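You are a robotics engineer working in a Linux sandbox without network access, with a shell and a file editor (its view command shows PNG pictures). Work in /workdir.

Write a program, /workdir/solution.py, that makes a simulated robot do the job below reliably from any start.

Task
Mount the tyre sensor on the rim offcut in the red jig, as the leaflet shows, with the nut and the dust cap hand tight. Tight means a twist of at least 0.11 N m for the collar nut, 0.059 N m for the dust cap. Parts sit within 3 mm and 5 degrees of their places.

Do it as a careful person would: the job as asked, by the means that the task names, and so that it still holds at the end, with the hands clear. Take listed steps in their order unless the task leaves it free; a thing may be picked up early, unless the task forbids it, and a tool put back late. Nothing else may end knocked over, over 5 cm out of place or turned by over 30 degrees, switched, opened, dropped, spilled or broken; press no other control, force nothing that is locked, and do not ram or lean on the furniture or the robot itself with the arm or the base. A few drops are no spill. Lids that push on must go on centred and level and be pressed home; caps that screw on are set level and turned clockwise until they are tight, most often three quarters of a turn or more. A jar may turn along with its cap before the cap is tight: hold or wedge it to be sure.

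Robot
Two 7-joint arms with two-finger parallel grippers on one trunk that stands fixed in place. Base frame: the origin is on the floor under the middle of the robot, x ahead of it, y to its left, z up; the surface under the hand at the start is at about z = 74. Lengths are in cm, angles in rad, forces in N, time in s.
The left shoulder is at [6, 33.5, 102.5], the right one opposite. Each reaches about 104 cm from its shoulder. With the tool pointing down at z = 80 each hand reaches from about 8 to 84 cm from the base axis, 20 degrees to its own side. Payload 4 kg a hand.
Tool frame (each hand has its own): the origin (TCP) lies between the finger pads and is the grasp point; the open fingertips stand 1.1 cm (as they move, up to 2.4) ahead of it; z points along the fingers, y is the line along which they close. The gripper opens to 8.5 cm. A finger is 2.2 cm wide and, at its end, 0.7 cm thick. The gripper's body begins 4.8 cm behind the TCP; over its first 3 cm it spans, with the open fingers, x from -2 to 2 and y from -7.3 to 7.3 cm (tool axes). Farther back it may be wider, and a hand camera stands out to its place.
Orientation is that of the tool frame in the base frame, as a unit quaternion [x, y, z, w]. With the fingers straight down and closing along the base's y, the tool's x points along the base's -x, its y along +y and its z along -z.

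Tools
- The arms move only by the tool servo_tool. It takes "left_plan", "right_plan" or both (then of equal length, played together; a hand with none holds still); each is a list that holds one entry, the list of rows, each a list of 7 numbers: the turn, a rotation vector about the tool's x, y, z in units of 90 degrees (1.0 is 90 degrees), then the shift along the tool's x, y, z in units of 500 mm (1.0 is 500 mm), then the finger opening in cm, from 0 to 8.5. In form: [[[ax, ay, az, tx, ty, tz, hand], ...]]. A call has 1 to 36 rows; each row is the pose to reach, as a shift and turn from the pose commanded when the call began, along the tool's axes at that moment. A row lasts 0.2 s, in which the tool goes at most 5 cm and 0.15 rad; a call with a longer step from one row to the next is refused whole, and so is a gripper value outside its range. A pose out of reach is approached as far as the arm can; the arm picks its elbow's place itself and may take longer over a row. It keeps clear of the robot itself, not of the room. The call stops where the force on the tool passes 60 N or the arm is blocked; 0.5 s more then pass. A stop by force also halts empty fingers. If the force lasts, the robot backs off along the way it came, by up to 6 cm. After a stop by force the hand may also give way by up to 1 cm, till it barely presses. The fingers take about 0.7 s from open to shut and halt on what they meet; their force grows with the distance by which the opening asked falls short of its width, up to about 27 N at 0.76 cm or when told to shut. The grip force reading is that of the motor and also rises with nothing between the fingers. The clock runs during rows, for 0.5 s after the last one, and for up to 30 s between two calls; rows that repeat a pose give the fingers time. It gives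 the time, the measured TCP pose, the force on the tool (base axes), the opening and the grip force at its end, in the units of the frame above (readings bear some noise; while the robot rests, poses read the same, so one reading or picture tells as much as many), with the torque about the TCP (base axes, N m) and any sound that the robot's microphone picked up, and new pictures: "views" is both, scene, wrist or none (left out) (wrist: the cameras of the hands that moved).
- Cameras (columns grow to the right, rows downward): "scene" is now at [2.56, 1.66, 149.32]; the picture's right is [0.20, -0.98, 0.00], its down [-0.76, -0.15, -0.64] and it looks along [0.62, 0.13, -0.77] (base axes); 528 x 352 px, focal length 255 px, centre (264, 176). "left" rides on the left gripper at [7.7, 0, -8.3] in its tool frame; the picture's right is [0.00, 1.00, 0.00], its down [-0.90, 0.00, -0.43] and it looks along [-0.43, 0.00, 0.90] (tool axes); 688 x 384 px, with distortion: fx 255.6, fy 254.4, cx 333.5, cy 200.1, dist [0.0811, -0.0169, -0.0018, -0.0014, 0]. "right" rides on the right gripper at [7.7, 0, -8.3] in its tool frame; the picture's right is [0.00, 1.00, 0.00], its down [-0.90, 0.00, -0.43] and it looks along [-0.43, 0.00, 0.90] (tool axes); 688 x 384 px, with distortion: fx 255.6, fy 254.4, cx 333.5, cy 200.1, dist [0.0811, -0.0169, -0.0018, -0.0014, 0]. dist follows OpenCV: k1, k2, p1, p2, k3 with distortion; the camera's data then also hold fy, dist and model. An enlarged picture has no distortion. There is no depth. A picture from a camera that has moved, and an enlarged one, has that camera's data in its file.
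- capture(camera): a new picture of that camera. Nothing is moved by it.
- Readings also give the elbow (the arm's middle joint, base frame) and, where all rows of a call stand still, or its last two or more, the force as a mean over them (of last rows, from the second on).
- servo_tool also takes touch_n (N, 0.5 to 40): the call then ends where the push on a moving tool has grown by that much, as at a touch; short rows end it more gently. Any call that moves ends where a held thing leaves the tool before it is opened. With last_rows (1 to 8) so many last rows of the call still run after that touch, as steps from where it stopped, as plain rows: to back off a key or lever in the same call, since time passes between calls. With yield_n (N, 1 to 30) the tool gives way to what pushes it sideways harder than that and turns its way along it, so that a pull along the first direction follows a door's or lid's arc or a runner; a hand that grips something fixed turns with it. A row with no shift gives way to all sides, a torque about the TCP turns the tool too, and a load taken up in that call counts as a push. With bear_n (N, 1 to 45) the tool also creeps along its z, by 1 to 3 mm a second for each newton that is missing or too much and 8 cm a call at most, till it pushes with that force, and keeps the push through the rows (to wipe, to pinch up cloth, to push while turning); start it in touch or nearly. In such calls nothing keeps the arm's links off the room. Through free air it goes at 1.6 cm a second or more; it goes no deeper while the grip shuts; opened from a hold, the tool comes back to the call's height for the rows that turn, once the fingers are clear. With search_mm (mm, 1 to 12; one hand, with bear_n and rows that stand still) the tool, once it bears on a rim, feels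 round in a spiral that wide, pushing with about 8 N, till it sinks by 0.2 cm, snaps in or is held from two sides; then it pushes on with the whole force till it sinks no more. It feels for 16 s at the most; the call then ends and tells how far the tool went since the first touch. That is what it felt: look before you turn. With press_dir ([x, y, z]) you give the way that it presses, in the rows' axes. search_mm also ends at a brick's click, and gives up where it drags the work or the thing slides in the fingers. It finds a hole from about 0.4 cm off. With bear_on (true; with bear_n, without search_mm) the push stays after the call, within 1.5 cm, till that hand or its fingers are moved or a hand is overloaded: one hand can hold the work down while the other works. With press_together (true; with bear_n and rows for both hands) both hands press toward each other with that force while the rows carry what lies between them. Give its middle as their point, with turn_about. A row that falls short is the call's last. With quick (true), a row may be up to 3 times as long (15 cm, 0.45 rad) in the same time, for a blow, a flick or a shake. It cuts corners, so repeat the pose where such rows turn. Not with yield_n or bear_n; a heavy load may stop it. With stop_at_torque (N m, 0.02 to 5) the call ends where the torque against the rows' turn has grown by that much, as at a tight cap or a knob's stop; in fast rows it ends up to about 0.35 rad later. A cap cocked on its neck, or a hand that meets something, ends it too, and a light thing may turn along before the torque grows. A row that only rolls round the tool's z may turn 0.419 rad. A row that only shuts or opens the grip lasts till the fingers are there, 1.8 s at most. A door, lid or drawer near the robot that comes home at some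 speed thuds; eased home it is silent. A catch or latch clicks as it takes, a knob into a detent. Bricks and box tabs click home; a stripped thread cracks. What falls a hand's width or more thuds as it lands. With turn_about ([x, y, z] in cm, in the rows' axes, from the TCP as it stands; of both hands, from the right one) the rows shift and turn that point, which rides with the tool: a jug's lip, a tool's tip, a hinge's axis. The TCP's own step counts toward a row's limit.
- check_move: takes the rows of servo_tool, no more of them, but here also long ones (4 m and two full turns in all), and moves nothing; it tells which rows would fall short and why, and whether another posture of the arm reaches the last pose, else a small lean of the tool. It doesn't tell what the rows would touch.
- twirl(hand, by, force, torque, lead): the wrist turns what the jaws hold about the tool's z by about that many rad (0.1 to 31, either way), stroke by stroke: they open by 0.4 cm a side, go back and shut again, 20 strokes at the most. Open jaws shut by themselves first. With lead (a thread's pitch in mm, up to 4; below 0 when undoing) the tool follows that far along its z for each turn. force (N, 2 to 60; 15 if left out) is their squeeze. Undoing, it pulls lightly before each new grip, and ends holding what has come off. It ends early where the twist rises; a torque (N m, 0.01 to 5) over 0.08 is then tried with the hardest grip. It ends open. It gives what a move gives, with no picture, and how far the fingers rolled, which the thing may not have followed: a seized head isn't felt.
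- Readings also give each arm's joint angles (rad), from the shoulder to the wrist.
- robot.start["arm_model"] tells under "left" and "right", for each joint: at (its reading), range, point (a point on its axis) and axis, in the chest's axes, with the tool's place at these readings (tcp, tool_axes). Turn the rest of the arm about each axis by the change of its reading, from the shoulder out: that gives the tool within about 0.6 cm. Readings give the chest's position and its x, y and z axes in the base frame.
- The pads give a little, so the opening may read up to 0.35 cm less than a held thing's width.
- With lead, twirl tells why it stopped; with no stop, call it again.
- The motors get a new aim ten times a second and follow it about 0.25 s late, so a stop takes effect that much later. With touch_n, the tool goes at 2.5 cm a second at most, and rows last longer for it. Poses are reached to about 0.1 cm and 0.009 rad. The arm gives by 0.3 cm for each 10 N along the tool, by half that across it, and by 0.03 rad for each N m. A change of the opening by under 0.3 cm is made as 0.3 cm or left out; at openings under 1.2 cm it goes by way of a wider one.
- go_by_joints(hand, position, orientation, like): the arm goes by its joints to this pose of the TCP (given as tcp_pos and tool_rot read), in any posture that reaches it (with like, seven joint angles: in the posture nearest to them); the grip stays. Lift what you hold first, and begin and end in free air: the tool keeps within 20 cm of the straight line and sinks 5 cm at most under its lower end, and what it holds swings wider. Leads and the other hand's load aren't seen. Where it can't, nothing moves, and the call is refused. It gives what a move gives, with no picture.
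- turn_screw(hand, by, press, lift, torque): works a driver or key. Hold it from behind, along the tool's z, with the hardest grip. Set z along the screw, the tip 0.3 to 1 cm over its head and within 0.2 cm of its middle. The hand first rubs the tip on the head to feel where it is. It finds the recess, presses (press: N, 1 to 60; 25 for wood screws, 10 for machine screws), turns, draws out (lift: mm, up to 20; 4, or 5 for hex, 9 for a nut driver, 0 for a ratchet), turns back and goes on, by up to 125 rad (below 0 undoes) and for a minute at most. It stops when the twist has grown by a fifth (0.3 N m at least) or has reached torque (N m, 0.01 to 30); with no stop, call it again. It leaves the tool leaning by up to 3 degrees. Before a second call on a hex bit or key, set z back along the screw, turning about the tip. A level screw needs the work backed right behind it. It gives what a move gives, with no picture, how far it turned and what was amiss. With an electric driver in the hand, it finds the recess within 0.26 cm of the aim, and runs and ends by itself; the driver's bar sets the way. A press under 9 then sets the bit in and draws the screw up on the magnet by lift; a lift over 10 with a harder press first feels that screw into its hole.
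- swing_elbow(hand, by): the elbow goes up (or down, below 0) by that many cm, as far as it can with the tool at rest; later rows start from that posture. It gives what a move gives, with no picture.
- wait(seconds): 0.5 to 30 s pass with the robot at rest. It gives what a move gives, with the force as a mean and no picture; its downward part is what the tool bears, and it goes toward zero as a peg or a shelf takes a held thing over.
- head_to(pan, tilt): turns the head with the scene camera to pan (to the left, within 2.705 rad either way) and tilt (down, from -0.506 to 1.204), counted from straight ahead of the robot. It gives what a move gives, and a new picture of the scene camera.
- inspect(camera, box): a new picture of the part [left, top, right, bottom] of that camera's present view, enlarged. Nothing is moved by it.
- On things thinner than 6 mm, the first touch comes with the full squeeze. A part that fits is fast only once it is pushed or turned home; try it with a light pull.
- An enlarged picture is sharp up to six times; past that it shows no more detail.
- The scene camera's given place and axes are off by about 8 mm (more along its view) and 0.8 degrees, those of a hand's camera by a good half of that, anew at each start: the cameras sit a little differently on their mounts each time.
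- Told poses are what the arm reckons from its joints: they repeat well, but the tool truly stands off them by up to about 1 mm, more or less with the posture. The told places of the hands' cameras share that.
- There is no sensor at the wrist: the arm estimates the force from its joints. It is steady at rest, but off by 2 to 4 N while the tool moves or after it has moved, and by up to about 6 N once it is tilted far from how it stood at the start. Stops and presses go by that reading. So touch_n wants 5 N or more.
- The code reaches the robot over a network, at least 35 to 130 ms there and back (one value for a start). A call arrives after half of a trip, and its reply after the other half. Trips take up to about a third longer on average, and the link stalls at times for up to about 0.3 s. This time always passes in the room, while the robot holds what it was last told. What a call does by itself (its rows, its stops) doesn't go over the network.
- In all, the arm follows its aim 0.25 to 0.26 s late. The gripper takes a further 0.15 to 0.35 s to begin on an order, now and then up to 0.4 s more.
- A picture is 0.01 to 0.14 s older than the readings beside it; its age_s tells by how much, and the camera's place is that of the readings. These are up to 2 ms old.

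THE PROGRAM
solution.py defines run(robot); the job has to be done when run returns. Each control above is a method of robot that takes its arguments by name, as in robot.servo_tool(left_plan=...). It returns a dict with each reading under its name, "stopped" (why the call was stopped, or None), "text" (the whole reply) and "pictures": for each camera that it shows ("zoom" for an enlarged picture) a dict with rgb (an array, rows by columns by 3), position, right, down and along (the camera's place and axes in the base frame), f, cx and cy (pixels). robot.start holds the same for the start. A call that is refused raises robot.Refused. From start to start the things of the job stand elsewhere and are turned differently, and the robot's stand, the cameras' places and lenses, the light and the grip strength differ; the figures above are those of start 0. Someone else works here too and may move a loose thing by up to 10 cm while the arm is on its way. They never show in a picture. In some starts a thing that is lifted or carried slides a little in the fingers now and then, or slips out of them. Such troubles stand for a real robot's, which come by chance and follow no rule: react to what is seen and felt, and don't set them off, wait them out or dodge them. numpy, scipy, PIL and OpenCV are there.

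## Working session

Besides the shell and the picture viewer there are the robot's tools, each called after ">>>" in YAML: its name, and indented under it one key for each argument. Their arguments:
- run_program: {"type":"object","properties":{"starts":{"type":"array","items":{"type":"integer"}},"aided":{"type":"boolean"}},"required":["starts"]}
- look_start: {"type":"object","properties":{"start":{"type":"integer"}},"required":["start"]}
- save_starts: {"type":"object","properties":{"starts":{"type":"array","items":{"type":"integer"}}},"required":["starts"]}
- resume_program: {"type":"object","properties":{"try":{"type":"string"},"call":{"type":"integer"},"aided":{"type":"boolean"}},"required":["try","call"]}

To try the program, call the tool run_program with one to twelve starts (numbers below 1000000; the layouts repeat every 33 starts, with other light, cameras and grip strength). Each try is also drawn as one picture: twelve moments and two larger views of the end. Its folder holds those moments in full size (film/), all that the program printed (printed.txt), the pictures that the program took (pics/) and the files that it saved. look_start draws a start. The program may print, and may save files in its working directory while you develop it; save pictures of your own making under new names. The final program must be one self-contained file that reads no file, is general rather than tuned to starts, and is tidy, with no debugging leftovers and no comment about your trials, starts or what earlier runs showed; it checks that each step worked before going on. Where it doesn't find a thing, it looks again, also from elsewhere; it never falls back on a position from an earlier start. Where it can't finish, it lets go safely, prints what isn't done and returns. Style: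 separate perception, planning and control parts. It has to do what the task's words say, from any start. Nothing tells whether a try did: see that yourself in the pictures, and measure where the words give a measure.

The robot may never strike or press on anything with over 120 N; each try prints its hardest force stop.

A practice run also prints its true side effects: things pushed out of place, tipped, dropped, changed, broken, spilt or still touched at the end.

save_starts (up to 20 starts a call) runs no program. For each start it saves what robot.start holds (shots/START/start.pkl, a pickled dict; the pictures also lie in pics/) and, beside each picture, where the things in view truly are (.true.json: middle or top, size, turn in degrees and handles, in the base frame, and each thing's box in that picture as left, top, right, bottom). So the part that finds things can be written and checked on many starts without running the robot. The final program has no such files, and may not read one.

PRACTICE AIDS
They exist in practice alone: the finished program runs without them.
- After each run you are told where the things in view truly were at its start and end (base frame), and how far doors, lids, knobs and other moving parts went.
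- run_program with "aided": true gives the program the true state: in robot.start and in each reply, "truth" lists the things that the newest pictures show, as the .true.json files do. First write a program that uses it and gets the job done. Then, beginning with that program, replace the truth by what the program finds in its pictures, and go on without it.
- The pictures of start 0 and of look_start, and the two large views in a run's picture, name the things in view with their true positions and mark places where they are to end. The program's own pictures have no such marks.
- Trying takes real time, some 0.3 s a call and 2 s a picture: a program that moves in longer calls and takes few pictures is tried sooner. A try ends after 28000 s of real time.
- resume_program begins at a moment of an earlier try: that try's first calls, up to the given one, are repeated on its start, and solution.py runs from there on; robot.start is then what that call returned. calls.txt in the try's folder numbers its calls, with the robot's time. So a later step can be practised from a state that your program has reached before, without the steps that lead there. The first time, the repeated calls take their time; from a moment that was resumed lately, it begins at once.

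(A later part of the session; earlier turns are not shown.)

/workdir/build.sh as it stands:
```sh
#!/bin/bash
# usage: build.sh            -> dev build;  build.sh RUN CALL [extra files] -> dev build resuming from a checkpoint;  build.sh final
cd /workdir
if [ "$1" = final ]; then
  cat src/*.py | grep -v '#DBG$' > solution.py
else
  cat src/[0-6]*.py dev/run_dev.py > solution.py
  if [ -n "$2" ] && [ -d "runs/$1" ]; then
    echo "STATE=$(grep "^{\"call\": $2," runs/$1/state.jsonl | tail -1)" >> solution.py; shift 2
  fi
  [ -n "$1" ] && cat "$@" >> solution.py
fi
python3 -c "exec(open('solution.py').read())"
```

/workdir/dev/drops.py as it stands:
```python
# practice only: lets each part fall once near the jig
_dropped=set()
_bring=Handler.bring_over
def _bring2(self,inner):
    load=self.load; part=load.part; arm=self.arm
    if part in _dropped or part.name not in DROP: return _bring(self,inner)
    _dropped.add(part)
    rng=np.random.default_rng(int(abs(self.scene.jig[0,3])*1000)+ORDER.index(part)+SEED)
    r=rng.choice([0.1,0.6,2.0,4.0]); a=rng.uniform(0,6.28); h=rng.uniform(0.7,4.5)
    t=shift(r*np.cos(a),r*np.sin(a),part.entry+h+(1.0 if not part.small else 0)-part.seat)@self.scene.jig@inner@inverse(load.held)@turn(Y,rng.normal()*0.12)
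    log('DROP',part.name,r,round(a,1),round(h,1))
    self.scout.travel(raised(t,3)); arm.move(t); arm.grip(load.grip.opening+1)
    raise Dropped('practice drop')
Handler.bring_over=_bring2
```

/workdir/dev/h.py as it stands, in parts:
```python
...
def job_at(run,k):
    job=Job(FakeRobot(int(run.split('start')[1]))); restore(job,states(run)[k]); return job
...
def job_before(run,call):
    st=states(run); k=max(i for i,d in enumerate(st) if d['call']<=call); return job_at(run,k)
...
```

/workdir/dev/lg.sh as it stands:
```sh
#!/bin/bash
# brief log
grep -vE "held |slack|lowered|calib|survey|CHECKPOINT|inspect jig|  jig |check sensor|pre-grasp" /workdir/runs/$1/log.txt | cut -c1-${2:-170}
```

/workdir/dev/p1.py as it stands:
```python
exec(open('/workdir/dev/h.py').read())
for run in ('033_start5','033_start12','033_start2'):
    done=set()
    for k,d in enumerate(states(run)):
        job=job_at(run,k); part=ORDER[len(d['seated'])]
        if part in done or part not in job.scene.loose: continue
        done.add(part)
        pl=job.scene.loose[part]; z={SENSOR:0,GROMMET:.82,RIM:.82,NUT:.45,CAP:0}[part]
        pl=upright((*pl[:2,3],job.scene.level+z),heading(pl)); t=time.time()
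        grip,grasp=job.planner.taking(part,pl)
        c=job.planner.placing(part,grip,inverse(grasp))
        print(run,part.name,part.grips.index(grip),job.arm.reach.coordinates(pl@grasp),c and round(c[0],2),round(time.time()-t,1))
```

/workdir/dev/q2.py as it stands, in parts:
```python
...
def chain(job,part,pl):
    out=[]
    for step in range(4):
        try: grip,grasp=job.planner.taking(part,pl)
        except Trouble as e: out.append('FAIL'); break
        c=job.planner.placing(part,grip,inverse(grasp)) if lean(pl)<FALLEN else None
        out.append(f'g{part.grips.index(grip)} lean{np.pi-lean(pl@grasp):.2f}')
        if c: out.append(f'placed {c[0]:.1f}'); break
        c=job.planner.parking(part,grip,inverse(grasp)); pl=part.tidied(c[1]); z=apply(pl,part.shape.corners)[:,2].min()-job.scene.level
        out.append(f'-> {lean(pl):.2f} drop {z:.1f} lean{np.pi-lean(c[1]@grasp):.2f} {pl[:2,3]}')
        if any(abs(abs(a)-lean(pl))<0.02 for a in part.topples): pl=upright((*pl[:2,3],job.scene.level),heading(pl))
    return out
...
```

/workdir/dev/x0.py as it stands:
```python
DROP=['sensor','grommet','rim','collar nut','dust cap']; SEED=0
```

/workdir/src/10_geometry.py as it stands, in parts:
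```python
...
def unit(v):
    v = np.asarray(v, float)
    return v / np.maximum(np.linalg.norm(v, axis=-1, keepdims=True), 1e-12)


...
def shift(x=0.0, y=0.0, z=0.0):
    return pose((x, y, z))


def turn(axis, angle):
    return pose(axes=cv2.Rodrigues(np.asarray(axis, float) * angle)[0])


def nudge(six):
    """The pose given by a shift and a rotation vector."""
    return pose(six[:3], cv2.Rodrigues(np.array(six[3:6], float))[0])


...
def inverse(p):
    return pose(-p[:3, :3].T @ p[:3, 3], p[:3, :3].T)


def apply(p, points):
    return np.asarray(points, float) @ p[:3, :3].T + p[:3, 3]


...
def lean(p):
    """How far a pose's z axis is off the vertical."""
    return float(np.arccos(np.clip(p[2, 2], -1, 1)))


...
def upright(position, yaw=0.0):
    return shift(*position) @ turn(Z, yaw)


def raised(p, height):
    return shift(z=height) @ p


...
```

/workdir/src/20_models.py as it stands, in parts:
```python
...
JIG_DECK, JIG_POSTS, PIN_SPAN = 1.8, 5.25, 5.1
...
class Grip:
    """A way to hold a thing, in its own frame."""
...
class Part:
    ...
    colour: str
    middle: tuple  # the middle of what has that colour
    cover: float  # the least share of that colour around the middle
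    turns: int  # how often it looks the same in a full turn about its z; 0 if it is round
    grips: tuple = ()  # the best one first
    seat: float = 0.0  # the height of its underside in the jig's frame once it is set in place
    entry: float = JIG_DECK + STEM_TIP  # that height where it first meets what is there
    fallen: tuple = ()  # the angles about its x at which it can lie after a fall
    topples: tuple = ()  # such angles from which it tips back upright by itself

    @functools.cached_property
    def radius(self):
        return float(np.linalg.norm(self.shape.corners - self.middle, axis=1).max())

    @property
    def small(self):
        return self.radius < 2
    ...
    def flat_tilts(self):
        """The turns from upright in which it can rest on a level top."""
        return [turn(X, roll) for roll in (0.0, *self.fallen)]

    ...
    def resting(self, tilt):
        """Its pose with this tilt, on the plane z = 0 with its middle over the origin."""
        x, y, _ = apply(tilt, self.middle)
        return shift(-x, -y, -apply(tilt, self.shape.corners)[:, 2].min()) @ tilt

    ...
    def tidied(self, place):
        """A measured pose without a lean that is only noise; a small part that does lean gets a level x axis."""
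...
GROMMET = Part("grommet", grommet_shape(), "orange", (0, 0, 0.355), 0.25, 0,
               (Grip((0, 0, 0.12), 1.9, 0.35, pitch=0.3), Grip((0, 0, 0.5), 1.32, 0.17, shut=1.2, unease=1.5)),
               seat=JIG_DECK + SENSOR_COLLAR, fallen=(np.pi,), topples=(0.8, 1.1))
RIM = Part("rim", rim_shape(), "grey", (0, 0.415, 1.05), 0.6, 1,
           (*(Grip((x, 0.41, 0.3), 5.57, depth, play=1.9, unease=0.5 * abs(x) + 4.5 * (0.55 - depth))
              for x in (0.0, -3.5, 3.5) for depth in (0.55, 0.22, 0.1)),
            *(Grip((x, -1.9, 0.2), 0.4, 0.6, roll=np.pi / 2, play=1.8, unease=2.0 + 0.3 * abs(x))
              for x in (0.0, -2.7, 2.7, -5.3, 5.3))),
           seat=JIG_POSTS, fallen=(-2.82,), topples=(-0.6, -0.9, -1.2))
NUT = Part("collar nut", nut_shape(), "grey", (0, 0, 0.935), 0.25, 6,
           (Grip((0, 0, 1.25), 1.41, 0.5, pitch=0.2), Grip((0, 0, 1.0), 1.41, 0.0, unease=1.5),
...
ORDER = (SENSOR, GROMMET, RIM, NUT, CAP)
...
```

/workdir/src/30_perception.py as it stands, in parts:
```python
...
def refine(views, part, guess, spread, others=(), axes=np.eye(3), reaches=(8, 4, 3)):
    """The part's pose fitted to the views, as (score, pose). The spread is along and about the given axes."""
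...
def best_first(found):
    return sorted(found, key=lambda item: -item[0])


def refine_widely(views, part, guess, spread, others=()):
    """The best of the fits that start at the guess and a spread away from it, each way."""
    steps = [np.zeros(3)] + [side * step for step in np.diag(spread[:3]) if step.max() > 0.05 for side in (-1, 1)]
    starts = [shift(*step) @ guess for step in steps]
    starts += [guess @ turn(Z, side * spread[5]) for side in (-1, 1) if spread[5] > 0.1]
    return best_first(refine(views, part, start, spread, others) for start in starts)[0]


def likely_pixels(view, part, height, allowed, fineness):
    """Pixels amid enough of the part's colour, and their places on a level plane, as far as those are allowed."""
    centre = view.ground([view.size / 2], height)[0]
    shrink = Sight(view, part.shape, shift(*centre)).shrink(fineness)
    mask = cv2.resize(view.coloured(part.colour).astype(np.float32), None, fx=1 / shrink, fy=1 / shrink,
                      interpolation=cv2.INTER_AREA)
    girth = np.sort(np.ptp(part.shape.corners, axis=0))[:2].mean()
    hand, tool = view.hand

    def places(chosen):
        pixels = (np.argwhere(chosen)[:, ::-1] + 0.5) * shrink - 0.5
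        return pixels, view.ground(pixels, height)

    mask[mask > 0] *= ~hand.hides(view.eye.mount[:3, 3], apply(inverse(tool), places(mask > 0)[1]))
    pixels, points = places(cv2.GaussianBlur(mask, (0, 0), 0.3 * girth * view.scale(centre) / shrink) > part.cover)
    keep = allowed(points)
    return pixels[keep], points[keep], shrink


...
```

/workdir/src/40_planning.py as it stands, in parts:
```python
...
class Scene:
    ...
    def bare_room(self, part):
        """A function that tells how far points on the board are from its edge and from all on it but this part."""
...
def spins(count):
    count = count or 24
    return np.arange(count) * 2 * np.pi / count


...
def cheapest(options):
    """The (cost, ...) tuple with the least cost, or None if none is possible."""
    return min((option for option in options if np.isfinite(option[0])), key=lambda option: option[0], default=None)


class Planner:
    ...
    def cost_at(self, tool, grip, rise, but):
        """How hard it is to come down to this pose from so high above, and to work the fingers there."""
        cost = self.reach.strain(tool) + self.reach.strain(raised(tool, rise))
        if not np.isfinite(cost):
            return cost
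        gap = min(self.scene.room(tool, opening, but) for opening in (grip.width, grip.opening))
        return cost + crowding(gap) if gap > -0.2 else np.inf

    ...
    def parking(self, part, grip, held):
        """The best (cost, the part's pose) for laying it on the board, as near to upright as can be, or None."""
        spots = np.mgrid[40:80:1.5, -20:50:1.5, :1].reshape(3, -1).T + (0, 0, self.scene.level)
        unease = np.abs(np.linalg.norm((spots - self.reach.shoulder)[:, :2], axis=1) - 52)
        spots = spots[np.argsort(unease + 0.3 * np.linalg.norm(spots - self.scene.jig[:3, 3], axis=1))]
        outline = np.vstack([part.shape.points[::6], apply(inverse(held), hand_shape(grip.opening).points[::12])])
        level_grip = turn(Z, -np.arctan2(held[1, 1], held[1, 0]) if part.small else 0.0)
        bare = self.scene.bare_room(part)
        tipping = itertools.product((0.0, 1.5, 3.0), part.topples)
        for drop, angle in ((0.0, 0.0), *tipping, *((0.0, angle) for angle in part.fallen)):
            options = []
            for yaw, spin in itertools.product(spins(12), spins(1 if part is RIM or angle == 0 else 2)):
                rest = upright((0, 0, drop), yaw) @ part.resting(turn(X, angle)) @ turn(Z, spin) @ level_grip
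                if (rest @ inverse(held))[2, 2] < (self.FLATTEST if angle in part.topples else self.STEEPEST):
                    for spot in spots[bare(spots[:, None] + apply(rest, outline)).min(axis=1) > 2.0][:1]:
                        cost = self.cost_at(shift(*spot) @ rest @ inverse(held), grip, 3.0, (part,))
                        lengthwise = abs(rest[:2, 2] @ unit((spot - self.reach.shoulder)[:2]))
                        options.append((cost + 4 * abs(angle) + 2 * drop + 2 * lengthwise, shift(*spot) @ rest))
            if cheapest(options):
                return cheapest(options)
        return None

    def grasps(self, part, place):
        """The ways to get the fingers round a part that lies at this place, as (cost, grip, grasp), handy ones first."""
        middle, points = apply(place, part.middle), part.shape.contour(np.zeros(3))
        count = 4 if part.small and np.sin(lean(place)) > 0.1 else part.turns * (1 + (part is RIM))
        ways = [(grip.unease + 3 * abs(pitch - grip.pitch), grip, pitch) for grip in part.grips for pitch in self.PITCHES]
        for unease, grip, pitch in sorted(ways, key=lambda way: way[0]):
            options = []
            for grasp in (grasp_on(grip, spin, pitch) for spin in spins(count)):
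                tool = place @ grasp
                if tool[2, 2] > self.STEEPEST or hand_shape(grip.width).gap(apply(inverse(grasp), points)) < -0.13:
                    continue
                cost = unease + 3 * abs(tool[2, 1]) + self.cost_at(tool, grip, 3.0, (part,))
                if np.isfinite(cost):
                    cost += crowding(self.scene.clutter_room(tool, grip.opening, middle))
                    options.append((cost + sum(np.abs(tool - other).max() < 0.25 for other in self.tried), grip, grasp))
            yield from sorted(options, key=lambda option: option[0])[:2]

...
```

View /workdir/pics/m.png

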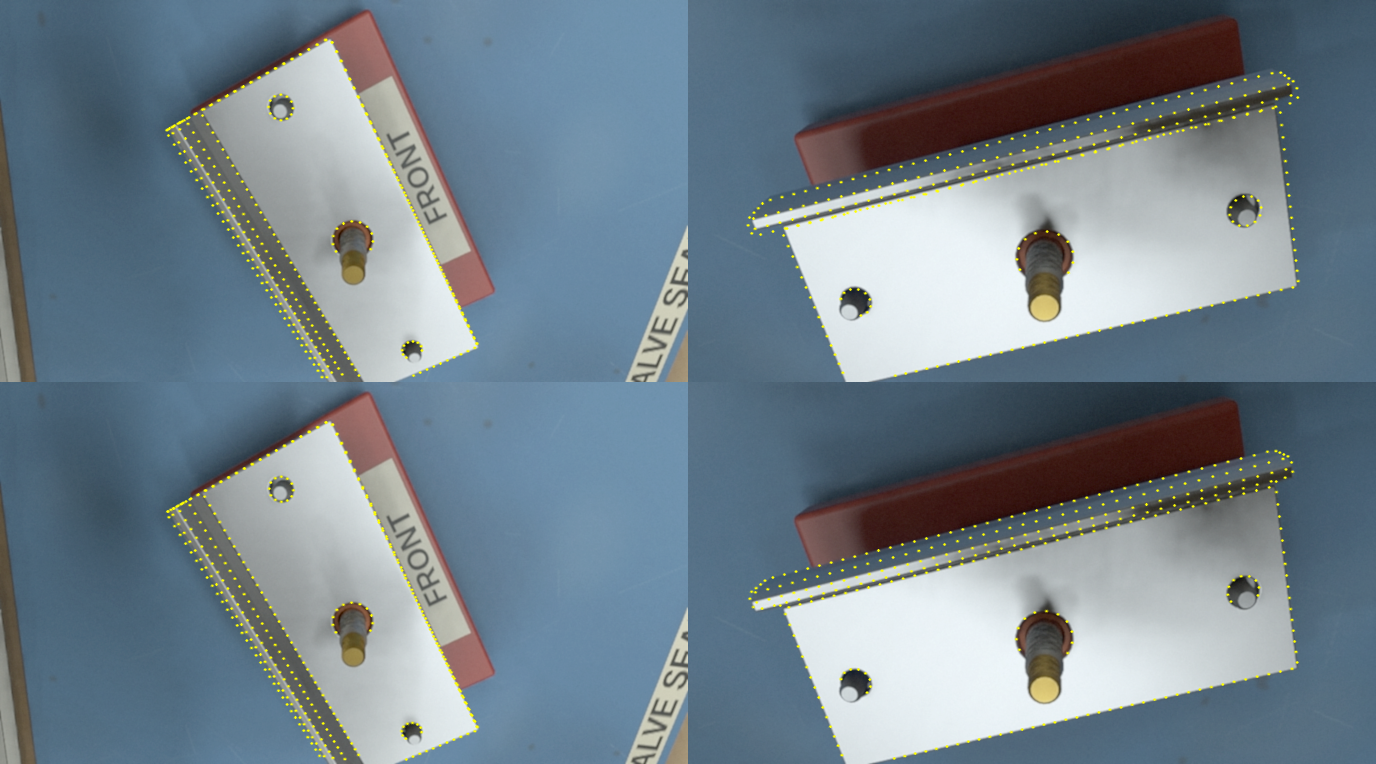

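```bash
cd /workdir; python3 - <<'EOF'
def sub(f,a,b,cnt=1):
    s=open(f).read(); assert s.count(a)>=1,(f,a); open(f,'w').write(s.replace(a,b,cnt))
p='src/30_perception.py'
s=open(p).read()
i=s.index('def refine_widely('); j=s.index('def likely_pixels(')
s=s[:i]+'''def refine_widely(views, part, guess, spread, others=()):
    """The fit that starts at the guess, unless one that starts a spread away from it is clearly better."""
    starts = [shift(*side * step) @ guess for step in np.diag(spread[:3]) if step.max() > 0.05 for side in (-1, 1)]
    starts += [guess @ turn(Z, side * spread[5]) for side in (-1, 1) if spread[5] > 0.1]
    plain = refine(views, part, guess, spread, others)
    best = best_first(refine(views, part, start, spread, others) for start in starts)[0]
    return best if best[0] > plain[0] + 0.02 else plain


'''+s[j:]
open(p,'w').write(s)
sub('src/20_models.py',"seat=JIG_POSTS, fallen","seat=JIG_POSTS + 0.08, fallen")
EOF
cat > dev/q7.py <<'EOF'
exec(open('/workdir/dev/q2.py').read().split("if __name__")[0])
job=job_before('039_start45',100); sc=job.scene
for z in (0.70,0.6):
  pl=raised(nudge(np.array([68.607,14.038,z,-0.157,0.161,-1.653])),sc.level); print(chain(job,RIM,pl))
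EOF
python3 dev/q7.py; python3 dev/p1.py; OMP_NUM_THREADS=1 python3 - <<'EOF'
exec(open('/workdir/dev/q2.py').read().split("if __name__")[0])
rng=np.random.default_rng(3)
for k,part in zip((0,1,3,4,5),ORDER):
  for tilt in part.flat_tilts[1:]:
    for rep in range(2):
        job=job_at('033_start5',k); sc=job.scene; sc.loose.pop(part,None)
        spots=np.c_[rng.uniform(52,80,999),rng.uniform(-12,38,999),np.full(999,sc.level)]; spot=spots[sc.bare_room(part)(spots)>part.radius*0.7+1][0]
        pl=part.tidied(upright(spot,rng.uniform(0,6.28))@part.resting(tilt)); t=time.time()
        print(part.name,round(lean(tilt),2),spot[:2],chain(job,part,pl),round(time.time()-t,1),flush=True)
EOF
```

```text
['g2 lean0.23', 'placed 1.1']
['g2 lean0.23', 'placed 1.3']
033_start5 sensor 0 [65.19 34.28 78.89  0.    0.    1.58] 0.02 0.2
033_start5 grommet 0 [72.85 -1.8  78.08 -0.21 -0.21  2.36] 0.89 2.5
033_start5 rim 0 [76.29 36.39 77.71  0.    0.    1.58] 0.02 0.1
033_start5 collar nut 0 [67.91 -8.89 78.76 -0.17 -0.1   2.09] 0.8 2.2
033_start5 dust cap 0 [52.57 -0.47 78.04 -0.07 -0.07  2.36] 0.95 4.8
033_start12 sensor 0 [64.99 19.06 78.86  0.    0.    1.58] 0.21 0.3
033_start12 grommet 0 [ 72.73 -16.96  77.97  -0.28  -0.28   2.36] 1.06 1.4
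033_start12 rim 0 [76.08 21.51 77.65 -0.2  -0.    1.58] 0.31 0.1
033_start12 collar nut 0 [ 65.06 -23.01  78.52  -0.08  -0.49   2.98] 0.81 1.2
033_start12 dust cap 0 [62.5   9.21 78.   -0.05 -0.09  2.62] 0.83 3.9
033_start2 sensor 0 [59.94 29.25 78.8   0.   -0.    1.57] 0.22 0.4
033_start2 grommet 0 [67.82 -6.73 77.99 -0.21 -0.21  2.36] 1.09 2.9
033_start2 rim 0 [71.   31.49 77.62  0.    0.    1.58] 0.27 0.3
033_start2 collar nut 0 [ 62.95 -13.9   78.66  -0.18  -0.1    2.07] 0.79 3.2
033_start2 dust cap 0 [56.11  3.22 77.95 -0.07 -0.07  2.36] 0.86 5.2
sensor 1.57 [56.47 24.84] ['g1 lean0.57', '-> 0.00 drop 0.0 lean1.00 [59.5 20.5]', 'g0 lean0.00', 'placed 0.0'] 2.4
sensor 1.57 [56.48 23.87] ['g1 lean0.77', '-> 0.00 drop 0.0 lean0.80 [59.5 20.5]', 'g0 lean0.00', 'placed 0.0'] 2.7
grommet 3.14 [54.77 14.73] ['g0 lean0.24', '-> 3.14 drop 0.0 lean0.24 [55. 16.]', 'g0 lean0.24', '-> 3.14 drop 0.0 lean0.24 [55. 16.]', 'g0 lean0.24', '-> 3.14 drop 0.0 lean0.24 [55. 16.]', 'g0 lean0.24', '-> 3.14 drop 0.0 lean0.24 [55. 16.]'] 35.0
grommet 3.14 [ 58.57 -11.92] ['g0 lean0.24', '-> 3.14 drop 0.0 lean0.24 [55. 16.]', 'g0 lean0.24', '-> 3.14 drop 0.0 lean0.24 [55. 16.]', 'g0 lean0.24', '-> 3.14 drop 0.0 lean0.24 [55. 16.]', 'g0 lean0.24', '-> 3.14 drop 0.0 lean0.24 [55. 16.]'] 32.9
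rim 2.82 [ 79.27 -10.63] ['FAIL'] 0.3
rim 2.82 [57.13 17.41] ['g0 lean0.98', '-> 2.82 drop 0.0 lean0.98 [59.47 22.05]', 'g0 lean0.98', '-> 2.82 drop 0.0 lean0.98 [59.47 22.05]', 'g0 lean0.71', '-> 2.82 drop 0.0 lean0.71 [59.5  22.06]', 'g0 lean0.71', '-> 2.82 drop 0.0 lean0.71 [59.5  22.06]'] 15.3
collar nut 1.71 [54.35 23.21] ['g1 lean0.21', '-> 1.71 drop 0.0 lean0.21 [54.54 15.2 ]', 'g1 lean0.91', '-> 0.00 drop 0.0 lean0.80 [56.5 20.5]', 'g0 lean0.20', 'placed 0.8'] 12.0
collar nut 1.71 [75.07  3.06] ['FAIL'] 0.5
collar nut 3.14 [60.36 37.24] ['g2 lean0.94', '-> 1.71 drop 0.0 lean0.49 [55.46 16.8 ]', 'g1 lean1.01', '-> 0.00 drop 0.0 lean0.70 [55. 16.]', 'g0 lean0.20', 'placed 0.8'] 11.7
collar nut 3.14 [79.05  1.6 ] ['g2 lean0.54', '-> 1.71 drop 0.0 lean0.89 [55.46 16.8 ]', 'g1 lean1.01', '-> 0.00 drop 0.0 lean0.70 [55. 16.]', 'g0 lean0.20', 'placed 0.8'] 12.8
dust cap 1.57 [58.12 35.35] ['g1 lean0.77', '-> 0.00 drop 0.0 lean0.80 [56.5 20.5]', 'g0 lean0.10', 'placed 1.0'] 8.8
dust cap 1.57 [57.01 23.75] ['g1 lean0.97', '-> 0.00 drop 0.0 lean0.60 [55. 16.]', 'g0 lean0.10', 'placed 1.0'] 8.4
dust cap 3.14 [57.19 35.14] ['g0 lean0.84', '-> 1.57 drop 0.0 lean0.73 [55.39 16.68]', 'g1 lean0.97', '-> 0.00 drop 0.0 lean0.60 [55. 16.]', 'g0 lean0.10', 'placed 1.0'] 15.3
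dust cap 3.14 [64.41  5.96] ['g0 lean0.84', '-> 1.57 drop 0.0 lean0.73 [55.39 16.68]', 'g1 lean0.97', '-> 0.00 drop 0.0 lean0.60 [55. 16.]', 'g0 lean0.10', 'placed 1.0'] 18.2
```

```bash
cd /workdir; python3 - <<'EOF'
def sub(f,a,b,cnt=1):
    s=open(f).read(); assert s.count(a)>=1,(f,a); open(f,'w').write(s.replace(a,b,cnt))
m='src/20_models.py'
sub(m,"topples: tuple = ()  # such angles from which it tips back upright by itself","topples: tuple = ()  # the tilts from which it tips back upright by itself")
sub(m,"topples=(0.8, 1.1))","topples=(turn(X, 0.8), turn(X, 1.1)))")
sub(m,"fallen=(-2.82,), topples=(-0.6, -0.9, -1.2))","fallen=(-2.82,),\n           topples=tuple(turn(axis, angle) for angle in (0.6, 0.9, 1.2) for axis in (-X, Y, -Y)))")
sub(m,"Grip((0, 0, 0.5), 1.32, 0.17, shut=1.2, unease=1.5)),","Grip((0, 0, 0.5), 1.32, 0.17, shut=1.2, unease=1.5),\n                Grip((0, 0, 0.12), 1.9, 0.06, unease=1.8)),")
q='src/40_planning.py'
s=open(q).read()
i=s.index('        tipping = '); j=s.index('    def grasps(')
s=s[:i]+'''        standing, *lying = [(tilt, 0.0, self.STEEPEST) for tilt in part.flat_tilts]
        tipping = [(tilt, drop, self.FLATTEST) for drop in (0.0, 1.5, 3.0) for tilt in part.topples]
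        for tilt, drop, limit in (standing, *tipping, *lying):
            options = []
            for yaw, spin in itertools.product(spins(12), spins(1 if part is RIM or lean(tilt) == 0 else 2)):
                rest = upright((0, 0, drop), yaw) @ part.resting(tilt) @ turn(Z, spin) @ level_grip
                if (rest @ inverse(held))[2, 2] < limit:
                    for spot in spots[bare(spots[:, None] + apply(rest, outline)).min(axis=1) > 2.0][:1]:
                        cost = self.cost_at(shift(*spot) @ rest @ inverse(held), grip, 3.0, (part,))
                        lengthwise = abs(rest[:2, 2] @ unit((spot - self.reach.shoulder)[:2]))
                        options.append((cost + 4 * lean(tilt) + drop + 2 * lengthwise, shift(*spot) @ rest))
            if cheapest(options):
                return cheapest(options)
        return None

'''+s[j:]
open(q,'w').write(s)
sub('dev/q2.py','abs(abs(a)-lean(pl))','abs(lean(a)-lean(pl))')
EOF
cat > dev/p3.py <<'EOF'
exec(open('/workdir/dev/q2.py').read().split("if __name__")[0])
rng=np.random.default_rng(int(sys.argv[1]))
for k,part in zip((0,1,3,4,5),ORDER):
  if len(sys.argv)>2 and part.name[0] not in sys.argv[2]: continue
  for tilt in part.flat_tilts[1:]:
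    for rep in range(3):
        job=job_at('033_start5',k); sc=job.scene; sc.loose.pop(part,None)
        spots=np.c_[rng.uniform(52,80,999),rng.uniform(-12,38,999),np.full(999,sc.level)]; spot=spots[sc.bare_room(part)(spots)>part.radius*0.7+1][0]
        pl=part.tidied(upright(spot,rng.uniform(0,6.28))@part.resting(tilt)); t=time.time()
        print(part.name,round(lean(tilt),2),spot[:2],chain(job,part,pl),round(time.time()-t,1),flush=True)
EOF
OMP_NUM_THREADS=1 python3 dev/p3.py 3 gr
```

```text
grommet 3.14 [54.4  14.54] ['g0 lean0.74', '-> 1.10 drop 3.0 lean1.30 [57.73 21.84]', 'g1 lean0.00', 'placed 0.9'] 13.0
grommet 3.14 [64.98 -1.45] ['g0 lean0.74', '-> 1.10 drop 3.0 lean1.30 [57.73 21.84]', 'g1 lean0.00', 'placed 0.9'] 10.4
grommet 3.14 [54.77 14.73] ['g0 lean0.74', '-> 1.10 drop 3.0 lean1.30 [57.73 21.84]', 'g1 lean0.00', 'placed 0.9'] 10.6
rim 2.82 [ 58.57 -11.92] ['FAIL'] 0.3
rim 2.82 [ 79.27 -10.63] ['FAIL'] 0.3
rim 2.82 [57.13 17.41] ['g0 lean0.98', '-> 1.20 drop 0.0 lean1.00 [58.41 21.02]', 'g1 lean0.00', 'placed 0.0'] 3.7
```

```bash
cd /workdir; echo "DROP=['rim','collar nut','dust cap']; SEED=0" > dev/x0.py; ./build.sh dev/x0.py dev/drops.py
```

```text
(no output)
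```

>>> run_program:
  starts: [3,9,16,20]

```text
start 3: the program ran to its end; ended at 1076 s after 408 calls; force stops 1, the hardest at 60 N; side effects: none; picture: runs/040_start3/film.png
truly, at the start (base frame, cm): valve jig middle [64.7, 4.3, 78.3], turned -99.0 degrees; upright tyre sensor middle [64.9, 33.8, 78.7], turned -90.0 degrees; sealing grommet middle [73.0, -2.1, 76.3], turned -90.0 degrees; wheel rim offcut middle [75.8, 35.8, 76.9], turned -90.0 degrees; collar nut middle [70.1, -9.0, 76.0], turned -70.0 degrees; dust cap middle [54.4, -3.2, 75.9], turned 162.0 degrees; blue parts board middle [68.0, 13.9, 75.1], turned -90.0 degrees
truly, at the end (base frame, cm): valve jig middle [64.8, 4.3, 78.3], turned -99.0 degrees; upright tyre sensor middle [64.7, 4.3, 80.5], turned -99.0 degrees; wheel rim offcut middle [65.2, 4.2, 81.4], turned -98.0 degrees; collar nut middle [64.7, 4.3, 81.8], turned -156.0 degrees; dust cap middle [61.1, 3.3, 77.7], turned 168.0 degrees; blue parts board middle [68.0, 13.8, 75.1], turned -90.0 degrees; valve mount leaflet middle [94.8, 14.0, 87.3], turned -90.0 degrees
Stopped, as the fingers met something on the way to the dust cap. Not done: tighten the dust cap, put the jig back.

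start 9: the program ran to its end; ended at 1100 s after 448 calls; force stops 0; side effects: none; picture: runs/040_start9/film.png
truly, at the start (base frame, cm): valve jig middle [61.5, 12.6, 78.3], turned -119.0 degrees; upright tyre sensor middle [60.0, 29.0, 78.7], turned -90.0 degrees; sealing grommet middle [68.0, -7.0, 76.3], turned -90.0 degrees; wheel rim offcut middle [70.9, 31.0, 76.9], turned -90.0 degrees; collar nut middle [63.0, -14.0, 76.4], turned -90.0 degrees; dust cap middle [54.0, 2.4, 75.9], turned -168.0 degrees; blue parts board middle [63.0, 9.0, 75.1], turned -90.0 degrees
truly, at the end (base frame, cm): valve jig middle [61.5, 12.6, 78.3], turned -119.0 degrees; upright tyre sensor middle [61.5, 12.7, 80.5], turned -119.0 degrees; wheel rim offcut middle [61.9, 12.5, 81.4], turned -119.0 degrees; collar nut middle [61.5, 12.7, 81.8], turned -100.0 degrees; dust cap middle [50.4, 6.9, 75.9], turned -33.0 degrees; blue parts board middle [63.0, 9.0, 75.1], turned -90.0 degrees; valve mount leaflet middle [89.8, 9.0, 87.3], turned -90.0 degrees
Stopped, as practice drop. Not done: tighten the dust cap, put the jig back.

start 16: the program ran to its end; ended at 830 s after 303 calls; force stops 0; side effects: none; picture: runs/040_start16/film.png
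truly, at the start (base frame, cm): valve jig middle [68.8, 11.9, 78.3], turned 96.0 degrees; upright tyre sensor middle [65.0, 34.0, 78.7], turned -90.0 degrees; sealing grommet middle [73.0, -2.0, 76.3], turned -90.0 degrees; wheel rim offcut middle [75.9, 36.0, 76.9], turned -90.0 degrees; collar nut middle [68.0, -9.0, 76.4], turned -90.0 degrees; dust cap middle [53.0, 4.0, 75.9], turned -47.0 degrees; blue parts board middle [68.0, 14.0, 75.1], turned -90.0 degrees
truly, at the end (base frame, cm): valve jig middle [68.8, 11.9, 78.3], turned 96.0 degrees; upright tyre sensor middle [68.8, 12.0, 80.5], turned -85.0 degrees; wheel rim offcut middle [68.4, 12.0, 81.4], turned 95.0 degrees; collar nut middle [68.8, 12.0, 81.8], turned -18.0 degrees; dust cap middle [68.8, 12.0, 83.9], turned -170.0 degrees; blue parts board middle [68.0, 14.0, 75.1], turned -90.0 degrees; valve mount leaflet middle [94.9, 25.5, 87.3], turned -90.0 degrees

start 20: the program ran to its end; ended at 955 s after 338 calls; force stops 0; side effects: none; picture: runs/040_start20/film.png
truly, at the start (base frame, cm): valve jig middle [69.9, 11.0, 78.3], turned -85.0 degrees; upright tyre sensor middle [60.0, 29.0, 78.7], turned -90.0 degrees; sealing grommet middle [68.0, -7.0, 76.3], turned -90.0 degrees; wheel rim offcut middle [70.9, 31.0, 76.9], turned -90.0 degrees; collar nut middle [74.1, -14.6, 76.0], turned 3.0 degrees; dust cap middle [56.9, 23.8, 75.9], turned -8.0 degrees; blue parts board middle [63.0, 9.0, 75.1], turned -90.0 degrees; valve mount leaflet middle [89.8, 9.0, 87.3], turned -90.0 degrees
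truly, at the end (base frame, cm): valve jig middle [69.9, 11.0, 78.3], turned -85.0 degrees; upright tyre sensor middle [69.9, 11.0, 80.5], turned -86.0 degrees; wheel rim offcut middle [70.3, 11.0, 81.4], turned -86.0 degrees; collar nut middle [69.9, 11.0, 81.8], turned -145.0 degrees; dust cap middle [69.9, 11.0, 83.9], turned 150.0 degrees; blue parts board middle [63.0, 9.0, 75.1], turned -90.0 degrees; valve mount leaflet middle [89.8, 9.0, 87.3], turned -90.0 degrees
```

```bash
cd /workdir; for s in 3 9; do echo == $s; dev/lg.sh 040_start$s 130 | sed -n '/STEP fit the grommet/,$p' | sed 's/np.float64//g; s/array//g; s/  */ /g' | grep -vE "twirl|snug|placing|check rim|flat"; done
```

```text
== 3
 76 STEP fit the grommet None
 80 taking rim 0 [75.392 35.878 75.976 -0. -0. -1.575] [75.802 35.876 77.724 0. -0. 1.567]
 85 gripped 5.56 [-0.034 -0.066 0.042 -0.003 0.003 0. ] [-2.3 -1. -0.1]
 86 DROP rim 0.6 0.6 4.1
 89 TROUBLE practice drop 8.53 [65.57 4.71 90.84]
 96 taking rim 10 [65.233 4.396 81.789 -2.01 -1.726 0.513] [61.626 2.211 83.667 -0.148 -0.977 1.415]
100 gripped 0.0 [-0.038 0.028 -0.03 0.002 0. -0.002] [-2.3 -2.2 0.7]
100 TROUBLE the fingers did not close on the rim 0.0 [61.74 2.09 83.66]
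107 taking rim 10 [65.057 4.392 81.433 -0.4 0.479 -1.649] [62.353 7.439 83.604 -0.124 -1.011 1.433]
111 gripped 0.0 [ 0.06 -0.001 0.052 0.004 -0.004 0.001] [-2.3 -1.7 1.3]
111 TROUBLE the fingers did not close on the rim 0.0 [62.37 7.4 83.58]
124 STEP fit the rim None
128 leaning collar nut [(103, 0.62, ([70.176, -9.003, 0.047, -0.046, -0.05 , 0.354])), (103, 0.62, ([70.176, -9.003,
136 candidate collar nut 0.78 [70.136 -9.134 74.857 -0.013 -0.004 0.301]
140 taking collar nut 0 [70.117 -8.953 75.137 0. 0. 0.386] [69.812 -8.715 78.296 -0.123 -0.158 2.48 ]
144 gripped 1.4 [ 0.014 -0.032 -0.01 0.001 -0.004 -0. ] [-1.8 -0.3 0.1]
145 DROP collar nut 0.1 2.1 3.4
148 TROUBLE practice drop 3.85 [64.33 4.7 90.69]
154 leaning collar nut [(0, 0.0, ([ 0. , 0. , -75.101, 0. , 0. , 0. ])), (0, -0.3, ([63.44 , 2.301
162 candidate collar nut 0.6 [51.897 19.565 75.705 1.318 1.294 1.112]
166 leaning collar nut [(0, 0.0, ([ 0. , 0. , -75.101, 0. , 0. , 0. ])), (-61, 0.29, ([52.705, 17.8
170 leaning collar nut [(79, 0.6, ([63.376, 0.392, 6.729, 1.426, 1.132, 0.963])), (78, 0.59, ([63.377, 0.391, 6
174 leaning collar nut [(109, 0.65, ([63.417, 0.417, 6.815, 1.46 , 1.145, 0.953])), (104, 0.64, ([63.415, 0.418,
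175 taking collar nut 1 [63.417 0.417 81.915 1.461 1.145 0.953] [64.499 0.152 84.178 0.013 0.052 2.901]
179 gripped 1.79 [-0.045 -0.015 -0.033 -0.004 -0.001 0.004] [-1.5 -0.9 0.5]
179 TROUBLE the fingers did not close on the collar nut 1.79 [64.48 0.15 84.21]
185 leaning collar nut [(107, 0.65, ([63.42 , 0.38 , 6.834, 1.462, 1.156, 0.955])), (99, 0.63, ([63.419, 0.38 , 
193 candidate collar nut 0.59 [51.896 17.822 75.559 1.31 1.306 1.141]
197 leaning collar nut [(0, 0.0, ([ 0. , 0. , -75.101, 0. , 0. , 0. ])), (-41, 0.3, ([52.826, 15.98
197 taking collar nut 1 [63.42 0.38 81.934 1.462 1.156 0.956] [64.518 0.119 84.19 0.014 0.058 2.908]
201 gripped 1.79 [ 0.022 -0.005 0.036 0.003 0.001 0.005] [-1.2 -0.9 0.2]
201 TROUBLE the fingers did not close on the collar nut 1.79 [64.55 0.09 84.15]
208 taking collar nut 1 [63.436 0.344 81.908 1.457 1.166 0.964] [64.537 0.097 84.164 0.013 0.058 2.921]
212 gripped 1.79 [ 0.013 -0.014 -0.036 -0.001 -0. 0. ] [-0.7 0.1 0.5]
212 TROUBLE the fingers did not close on the collar nut 1.79 [64.54 0.08 84.2 ]
219 taking collar nut 2 [63.418 0.321 81.869 1.435 1.2 0.995] [63.23 0.355 83.866 -0.025 -0.141 2.964]
223 gripped 1.79 [-0.004 0.015 0.009 -0.001 -0.002 -0.002] [-2.6 -0.7 0.8]
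224 parking collar nut [55.463 16.802 76.06 1.666 -0.448 -0.387] [55.606 17.052 78.037 -0.163 0.093 1.049]
237 taking collar nut 1 [55.337 16.788 76.164 1.713 -0.438 -0.365] [53.905 14.173 77.396 0.837 -0.458 4.211]
242 gripped 1.61 [ 0.013 0.016 -0.036 0.003 -0.001 -0. ] [-1.8 -0.3 0.5]
243 parking collar nut [56.5 19. 75.101 0. 0. 2.62 ] [55.601 17.451 77.822 0.693 -0.402 1.048]
256 taking collar nut 0 [56.519 19.128 75.156 0. 0. 0.534] [56.182 19.318 78.315 -0.098 -0.174 2.628]
260 gripped 1.4 [-0.022 0.028 0. 0.001 -0.001 -0.002] [-1.3 0.7 0.5]
270 part above its seat by 0.01 [ 0.034 -0.008]
295 check collar nut 0.75 [ 0.003 0.002 5.781 -0.004 0.004 1.598]
295 STEP tighten the collar nut None
300 taking dust cap 0 [54.416 -3.18 75.096 0. 0. -0. ] [54.275 -3.039 77.985 -0.071 -0.071 2.356]
304 gripped 1.27 [ 0.045 -0.057 -0.03 -0.003 -0.002 0.004] [-0.7 -0.1 0.9]
305 DROP dust cap 4.0 3.4 3.9
308 !! heard: thud
308 TROUBLE practice drop 3.69 [60.81 3.56 90.93]
315 taking dust cap 0 [61.059 3.35 76.911 0. 0. 0. ] [60.675 3.452 79.771 -0.052 -0.193 2.88 ]
318 TROUBLE the fingers met something on the way to the dust cap 2.68 [60.68 3.4 83.02]
324 leaning dust cap [(83, 0.69, ([61.179, 3.288, 1.78 , 0.047, -0.083, -2.331])), (82, 0.69, ([61.094, 3.358, 1.
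325 taking dust cap 0 [61.132 3.324 76.878 -0. -0. -2.332] [60.735 3.314 79.738 0.005 -0.2 3.166]
328 TROUBLE the fingers met something on the way to the dust cap 2.73 [60.71 3.01 82.96]
335 taking dust cap 0 [61.075 3.336 76.91 0. 0. 0. ] [60.485 3.336 79.72 0. -0.3 3.142]
338 TROUBLE the fingers met something on the way to the dust cap 2.73 [60.45 3.19 82.88]
344 leaning dust cap [(68, 0.64, ([61.05 , 3.315, 1.786, -0.021, 0.001, -0. ])), (68, 0.64, ([61.05 , 3.315, 1.
352 candidate dust cap 0.55 [60.586 2.946 75.75 1.175 1.247 1.257]
357 taking dust cap 0 [61.093 3.345 76.88 0. 0. -0. ] [60.341 3.547 79.622 -0.104 -0.386 2.88 ]
360 TROUBLE the fingers met something on the way to the dust cap 2.76 [60.33 3.57 82.72]
367 taking dust cap 0 [61.107 3.336 76.907 0. 0. 0. ] [60.355 3.134 79.649 0.104 -0.386 3.403]
371 TROUBLE the fingers met something on the way to the dust cap 2.89 [60.56 2.54 82.68]
377 leaning dust cap [(67, 0.64, ([61.131, 3.351, 1.815, -0.008, -0.041, 0. ])), (67, 0.64, ([61.131, 3.351, 1.
389 leaning dust cap [(52, 0.63, ([61.135, 3.356, 1.836, 0.029, -0.036, -1.7 ])), (51, 0.62, ([61.129, 3.355, 1.
394 taking dust cap 0 [61.098 3.335 76.863 0. 0. 0. ] [60.715 3.438 79.722 -0.052 -0.193 2.88 ]
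395 TROUBLE stopped in row 8 (left hand): the force on the tool passed its limit at 60 N (the readings are from after the stop); t
401 leaning dust cap [(80, 0.68, ([61.084, 3.324, 1.815, -0.01 , -0.018, 0. ])), (80, 0.68, ([61.084, 3.324, 1.
402 taking dust cap 0 [61.07 3.331 76.916 0. 0. 0. ] [60.479 3.331 79.726 0. -0.3 3.142]
405 TROUBLE the fingers met something on the way to the dust cap 2.65 [60.54 3.23 82.93]
407 STEP tighten the dust cap the fingers met something on the way to the dust cap
== 9
 86 STEP fit the grommet None
 90 taking rim 0 [70.462 31.142 75.952 0. 0. -1.57 ] [70.872 31.142 77.7 0. 0. 1.572]
 95 gripped 5.57 [-0.024 0.021 -0.045 -0. 0.003 0. ] [-0.8 -1.1 2.6]
 96 DROP rim 0.1 6.2 0.8
 99 TROUBLE practice drop 8.53 [61.99 12.53 87.67]
107 taking rim 0 [61.885 12.473 81.712 -2.329 -1.352 0.329] [61.84 11.146 81.995 1.014 -0.197 0.797]
110 TROUBLE the rim is no longer where it was 7.51 [61.85 11.14 85. ]
118 taking rim 0 [62.029 12.408 81.683 -2.318 -1.377 0.343] [62.014 11.082 81.973 1.013 -0.173 0.817]
123 TROUBLE the fingers met something on the way to the rim 7.57 [62.16 11.03 84.56]
130 leaning rim [(333, 0.84, ([61.728, 12.586, 6.324, -0.334, 0.57 , -2.007])), (333, 0.84, ([61.73 , 12.585, 6.319
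131 taking rim 10 [61.728 12.586 81.387 -0.334 0.57 -2.007] [60.311 16.425 83.524 -0.486 -0.896 4.212]
136 gripped 0.52 [ 0.052 -0.042 -0.184 0.01 -0.004 -0.003] [2.6 1.9 4.4]
137 parking rim [58. 39.435 76.474 -0. -0.928 3.001] [60.752 42.549 78.87 -0.961 0.004 3.142]
149 taking rim 0 [57.729 39.915 75.331 -0. -0. -3.138] [57.73 39.505 77.079 -0. 0. 3.145]
151 TROUBLE the rim is no longer where it was 7.48 [57.66 39.4 80. ]
157 leaning rim [(0, 0.0, ([ 0. , 0. , -75.063, 0. , 0. , 0. ]))]
159 candidate rim 0.75 [65.495 45.137 75.062 -0.004 0.057 -3.075]
163 taking rim 0 [65.419 45.107 75.342 -0. -0. -3.077] [65.446 44.698 77.089 -0. 0. 3.207]
167 gripped 5.57 [-0.053 0.02 -0.029 0.002 0.002 -0.001] [-0.2 0.1 3. ]
177 part above its seat by 0.67 [ 0.067 -0.006]
180 part above its seat by 0.22 [0.097 0.014]
189 STEP fit the rim None
193 taking collar nut 0 [ 63.036 -13.859 75.512 0. 0. -0.007] [ 62.844 -13.522 78.671 -0.174 -0.099 2.088]
197 gripped 1.39 [ 0.014 0.006 0.015 -0.004 0.001 0.001] [0.4 0.4 0.7]
198 DROP collar nut 4.0 4.7 3.4
201 TROUBLE practice drop 3.8 [61.04 8.95 90.6 ]
207 leaning collar nut [(108, 0.63, ([60.871, 9.072, 5.89 , 0.012, 0.009, 0.686])), (108, 0.63, ([60.871, 9.072,
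215 candidate collar nut 0.9 [58.742 16.127 76.04 1.52 0.898 0.789]
219 leaning collar nut [(42, 0.52, ([57.892, 14.368, 2.226, 1.5 , 0.838, 0.848])), (20, 0.49, ([58.803, 16.029, 
219 taking collar nut 0 [60.882 9.065 80.953 0. 0. 0.686] [60.52 9.202 84.112 -0.071 -0.187 2.781]
223 gripped 1.39 [ 0.023 -0.027 -0.03 -0. 0.004 -0.002] [ 0.6 -0.1 3.2]
233 part above its seat by 0.11 [-0.001 -0.079]
261 check collar nut 0.75 [-0.049 -0.014 5.825 -0.001 0.004 2.955]
261 STEP tighten the collar nut None
266 taking dust cap 0 [54.047 2.536 75.099 0. 0. 0. ] [53.906 2.677 77.988 -0.071 -0.071 2.356]
270 gripped 1.28 [-0.009 -0.032 -0.043 -0.002 -0.004 0.006] [ 0.4 -0.7 3.1]
271 DROP dust cap 2.0 4.5 1.1
274 TROUBLE practice drop 3.68 [60.87 11.05 88.07]
280 leaning dust cap [(0, 0.0, ([ 0. , 0. , -75.063, 0. , 0. , 0. ]))]
288 candidate dust cap 0.63 [50.189 14. 75.589 1.269 1.103 1.107]
293 taking dust cap 0 [50.127 13.979 75.765 1.244 1.085 1.122] [51.09 13.846 77.793 0.005 0.036 3.005]
297 gripped 1.28 [ 0. 0.035 -0.019 -0.005 -0.001 0.001] [-0.5 0.5 3.4]
298 parking dust cap [56.5 22.78 75.709 1.571 -0.004 0.004] [56.5 21.737 77.722 0.072 -0. 1.57 ]
311 leaning dust cap [(72, 0.66, ([56.596, 22.872, 0.672, 1.53 , -0.011, -0.011])), (72, 0.66, ([56.596, 22.872, 0.
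319 candidate dust cap 0.71 [56.681 22.969 75.506 1.568 -0.014 -0.014]
323 leaning dust cap [(75, 0.67, ([56.591, 22.888, 0.616, 1.52 , -0.016, -0.004])), (74, 0.67, ([56.59 , 22.886, 0.
324 taking dust cap 0 [56.591 22.888 75.679 1.52 -0.01 -0.011] [56.576 21.75 77.71 0.12 -0.002 1.558]
329 gripped 1.28 [ 0.044 0.008 0.004 -0.003 0.001 0.004] [ 0.5 -0.1 5. ]
330 parking dust cap [56.5 22.78 75.709 1.571 -0.003 0.003] [56.499 21.498 77.667 0.17 -0.001 1.568]
342 leaning dust cap [(81, 0.69, ([56.59 , 22.792, 0.666, 1.531, -0.003, -0.003])), (80, 0.69, ([56.59 , 22.791, 0.
343 taking dust cap 0 [56.59 22.792 75.729 1.531 -0.003 -0.003] [56.587 22.031 77.759 -0.069 0. 1.567]
348 gripped 1.28 [ 0.007 -0.015 -0.012 0. 0.001 -0.004] [-0.1 1.1 2.3]
349 parking dust cap [56.5 21.28 75.709 1.571 0. -0. ] [56.5 20.431 77.719 -0.031 -0. 1.575]
361 leaning dust cap [(82, 0.69, ([56.571, 21.289, 0.663, 1.546, -0.004, -0.004])), (82, 0.69, ([56.571, 21.289, 0.
362 taking dust cap 0 [56.571 21.289 75.726 1.546 -0.004 -0.004] [56.565 20.099 77.726 0.146 -0.001 1.566]
367 gripped 1.28 [ 0.003 -0.016 -0.015 0.004 -0. -0.001] [ 0.3 -0.6 3.5]
368 parking dust cap [56.5 22.78 75.709 1.571 0.003 -0.003] [56.5 21.535 77.693 0.171 0. 1.571]
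380 leaning dust cap [(77, 0.68, ([56.548, 22.788, 0.691, 1.531, -0.001, -0.001])), (77, 0.68, ([56.548, 22.788, 0.
381 taking dust cap 0 [56.548 22.788 75.754 1.531 -0.001 -0.001] [56.547 21.431 77.736 0.231 -0. 1.57 ]
386 gripped 1.28 [-0.015 0.016 -0.013 0.003 0.004 0.005] [-0.5 -0.8 3.1]
387 parking dust cap [56.5 22.78 75.709 1.571 0.001 -0.001] [56.497 21.356 77.652 0.267 -0.002 1.565]
400 taking dust cap 1 [56.495 22.855 75.663 1.539 -0.003 -0.003] [56.488 21.274 78.043 0.339 -0.001 4.708]
405 gripped 1.28 [ 0.054 -0.005 -0.02 -0.002 -0.002 0.002] [0.2 0.5 3.6]
406 parking dust cap [54.61 18.325 75.709 0.515 1.927 1.926] [55.418 19.72 78.077 -0.319 0.185 1.045]
420 leaning dust cap [(69, 0.65, ([54.602, 18.297, 0.633, 0.497, 1.881, 1.961])), (68, 0.65, ([54.602, 18.297, 0.
428 candidate dust cap 0.67 [54.669 18.336 75.59 0.506 1.927 1.938]
432 leaning dust cap [(80, 0.69, ([54.621, 18.298, 0.662, 0.505, 1.881, 1.952])), (80, 0.69, ([54.62 , 18.298, 0.
433 taking dust cap 1 [54.621 18.298 75.725 0.511 1.881 1.956] [56.014 20.675 77.244 -0.804 0.471 1.041]
438 gripped 1.28 [ 0.081 -0.007 -0.109 0. 0.003 -0.002] [0.2 0.6 2.8]
439 parking dust cap [50.5 7. 75.063 -0. -0. -2.619] [51.268 5.666 77.92 0.518 0.298 2.095]
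447 STEP tighten the dust cap practice drop
```

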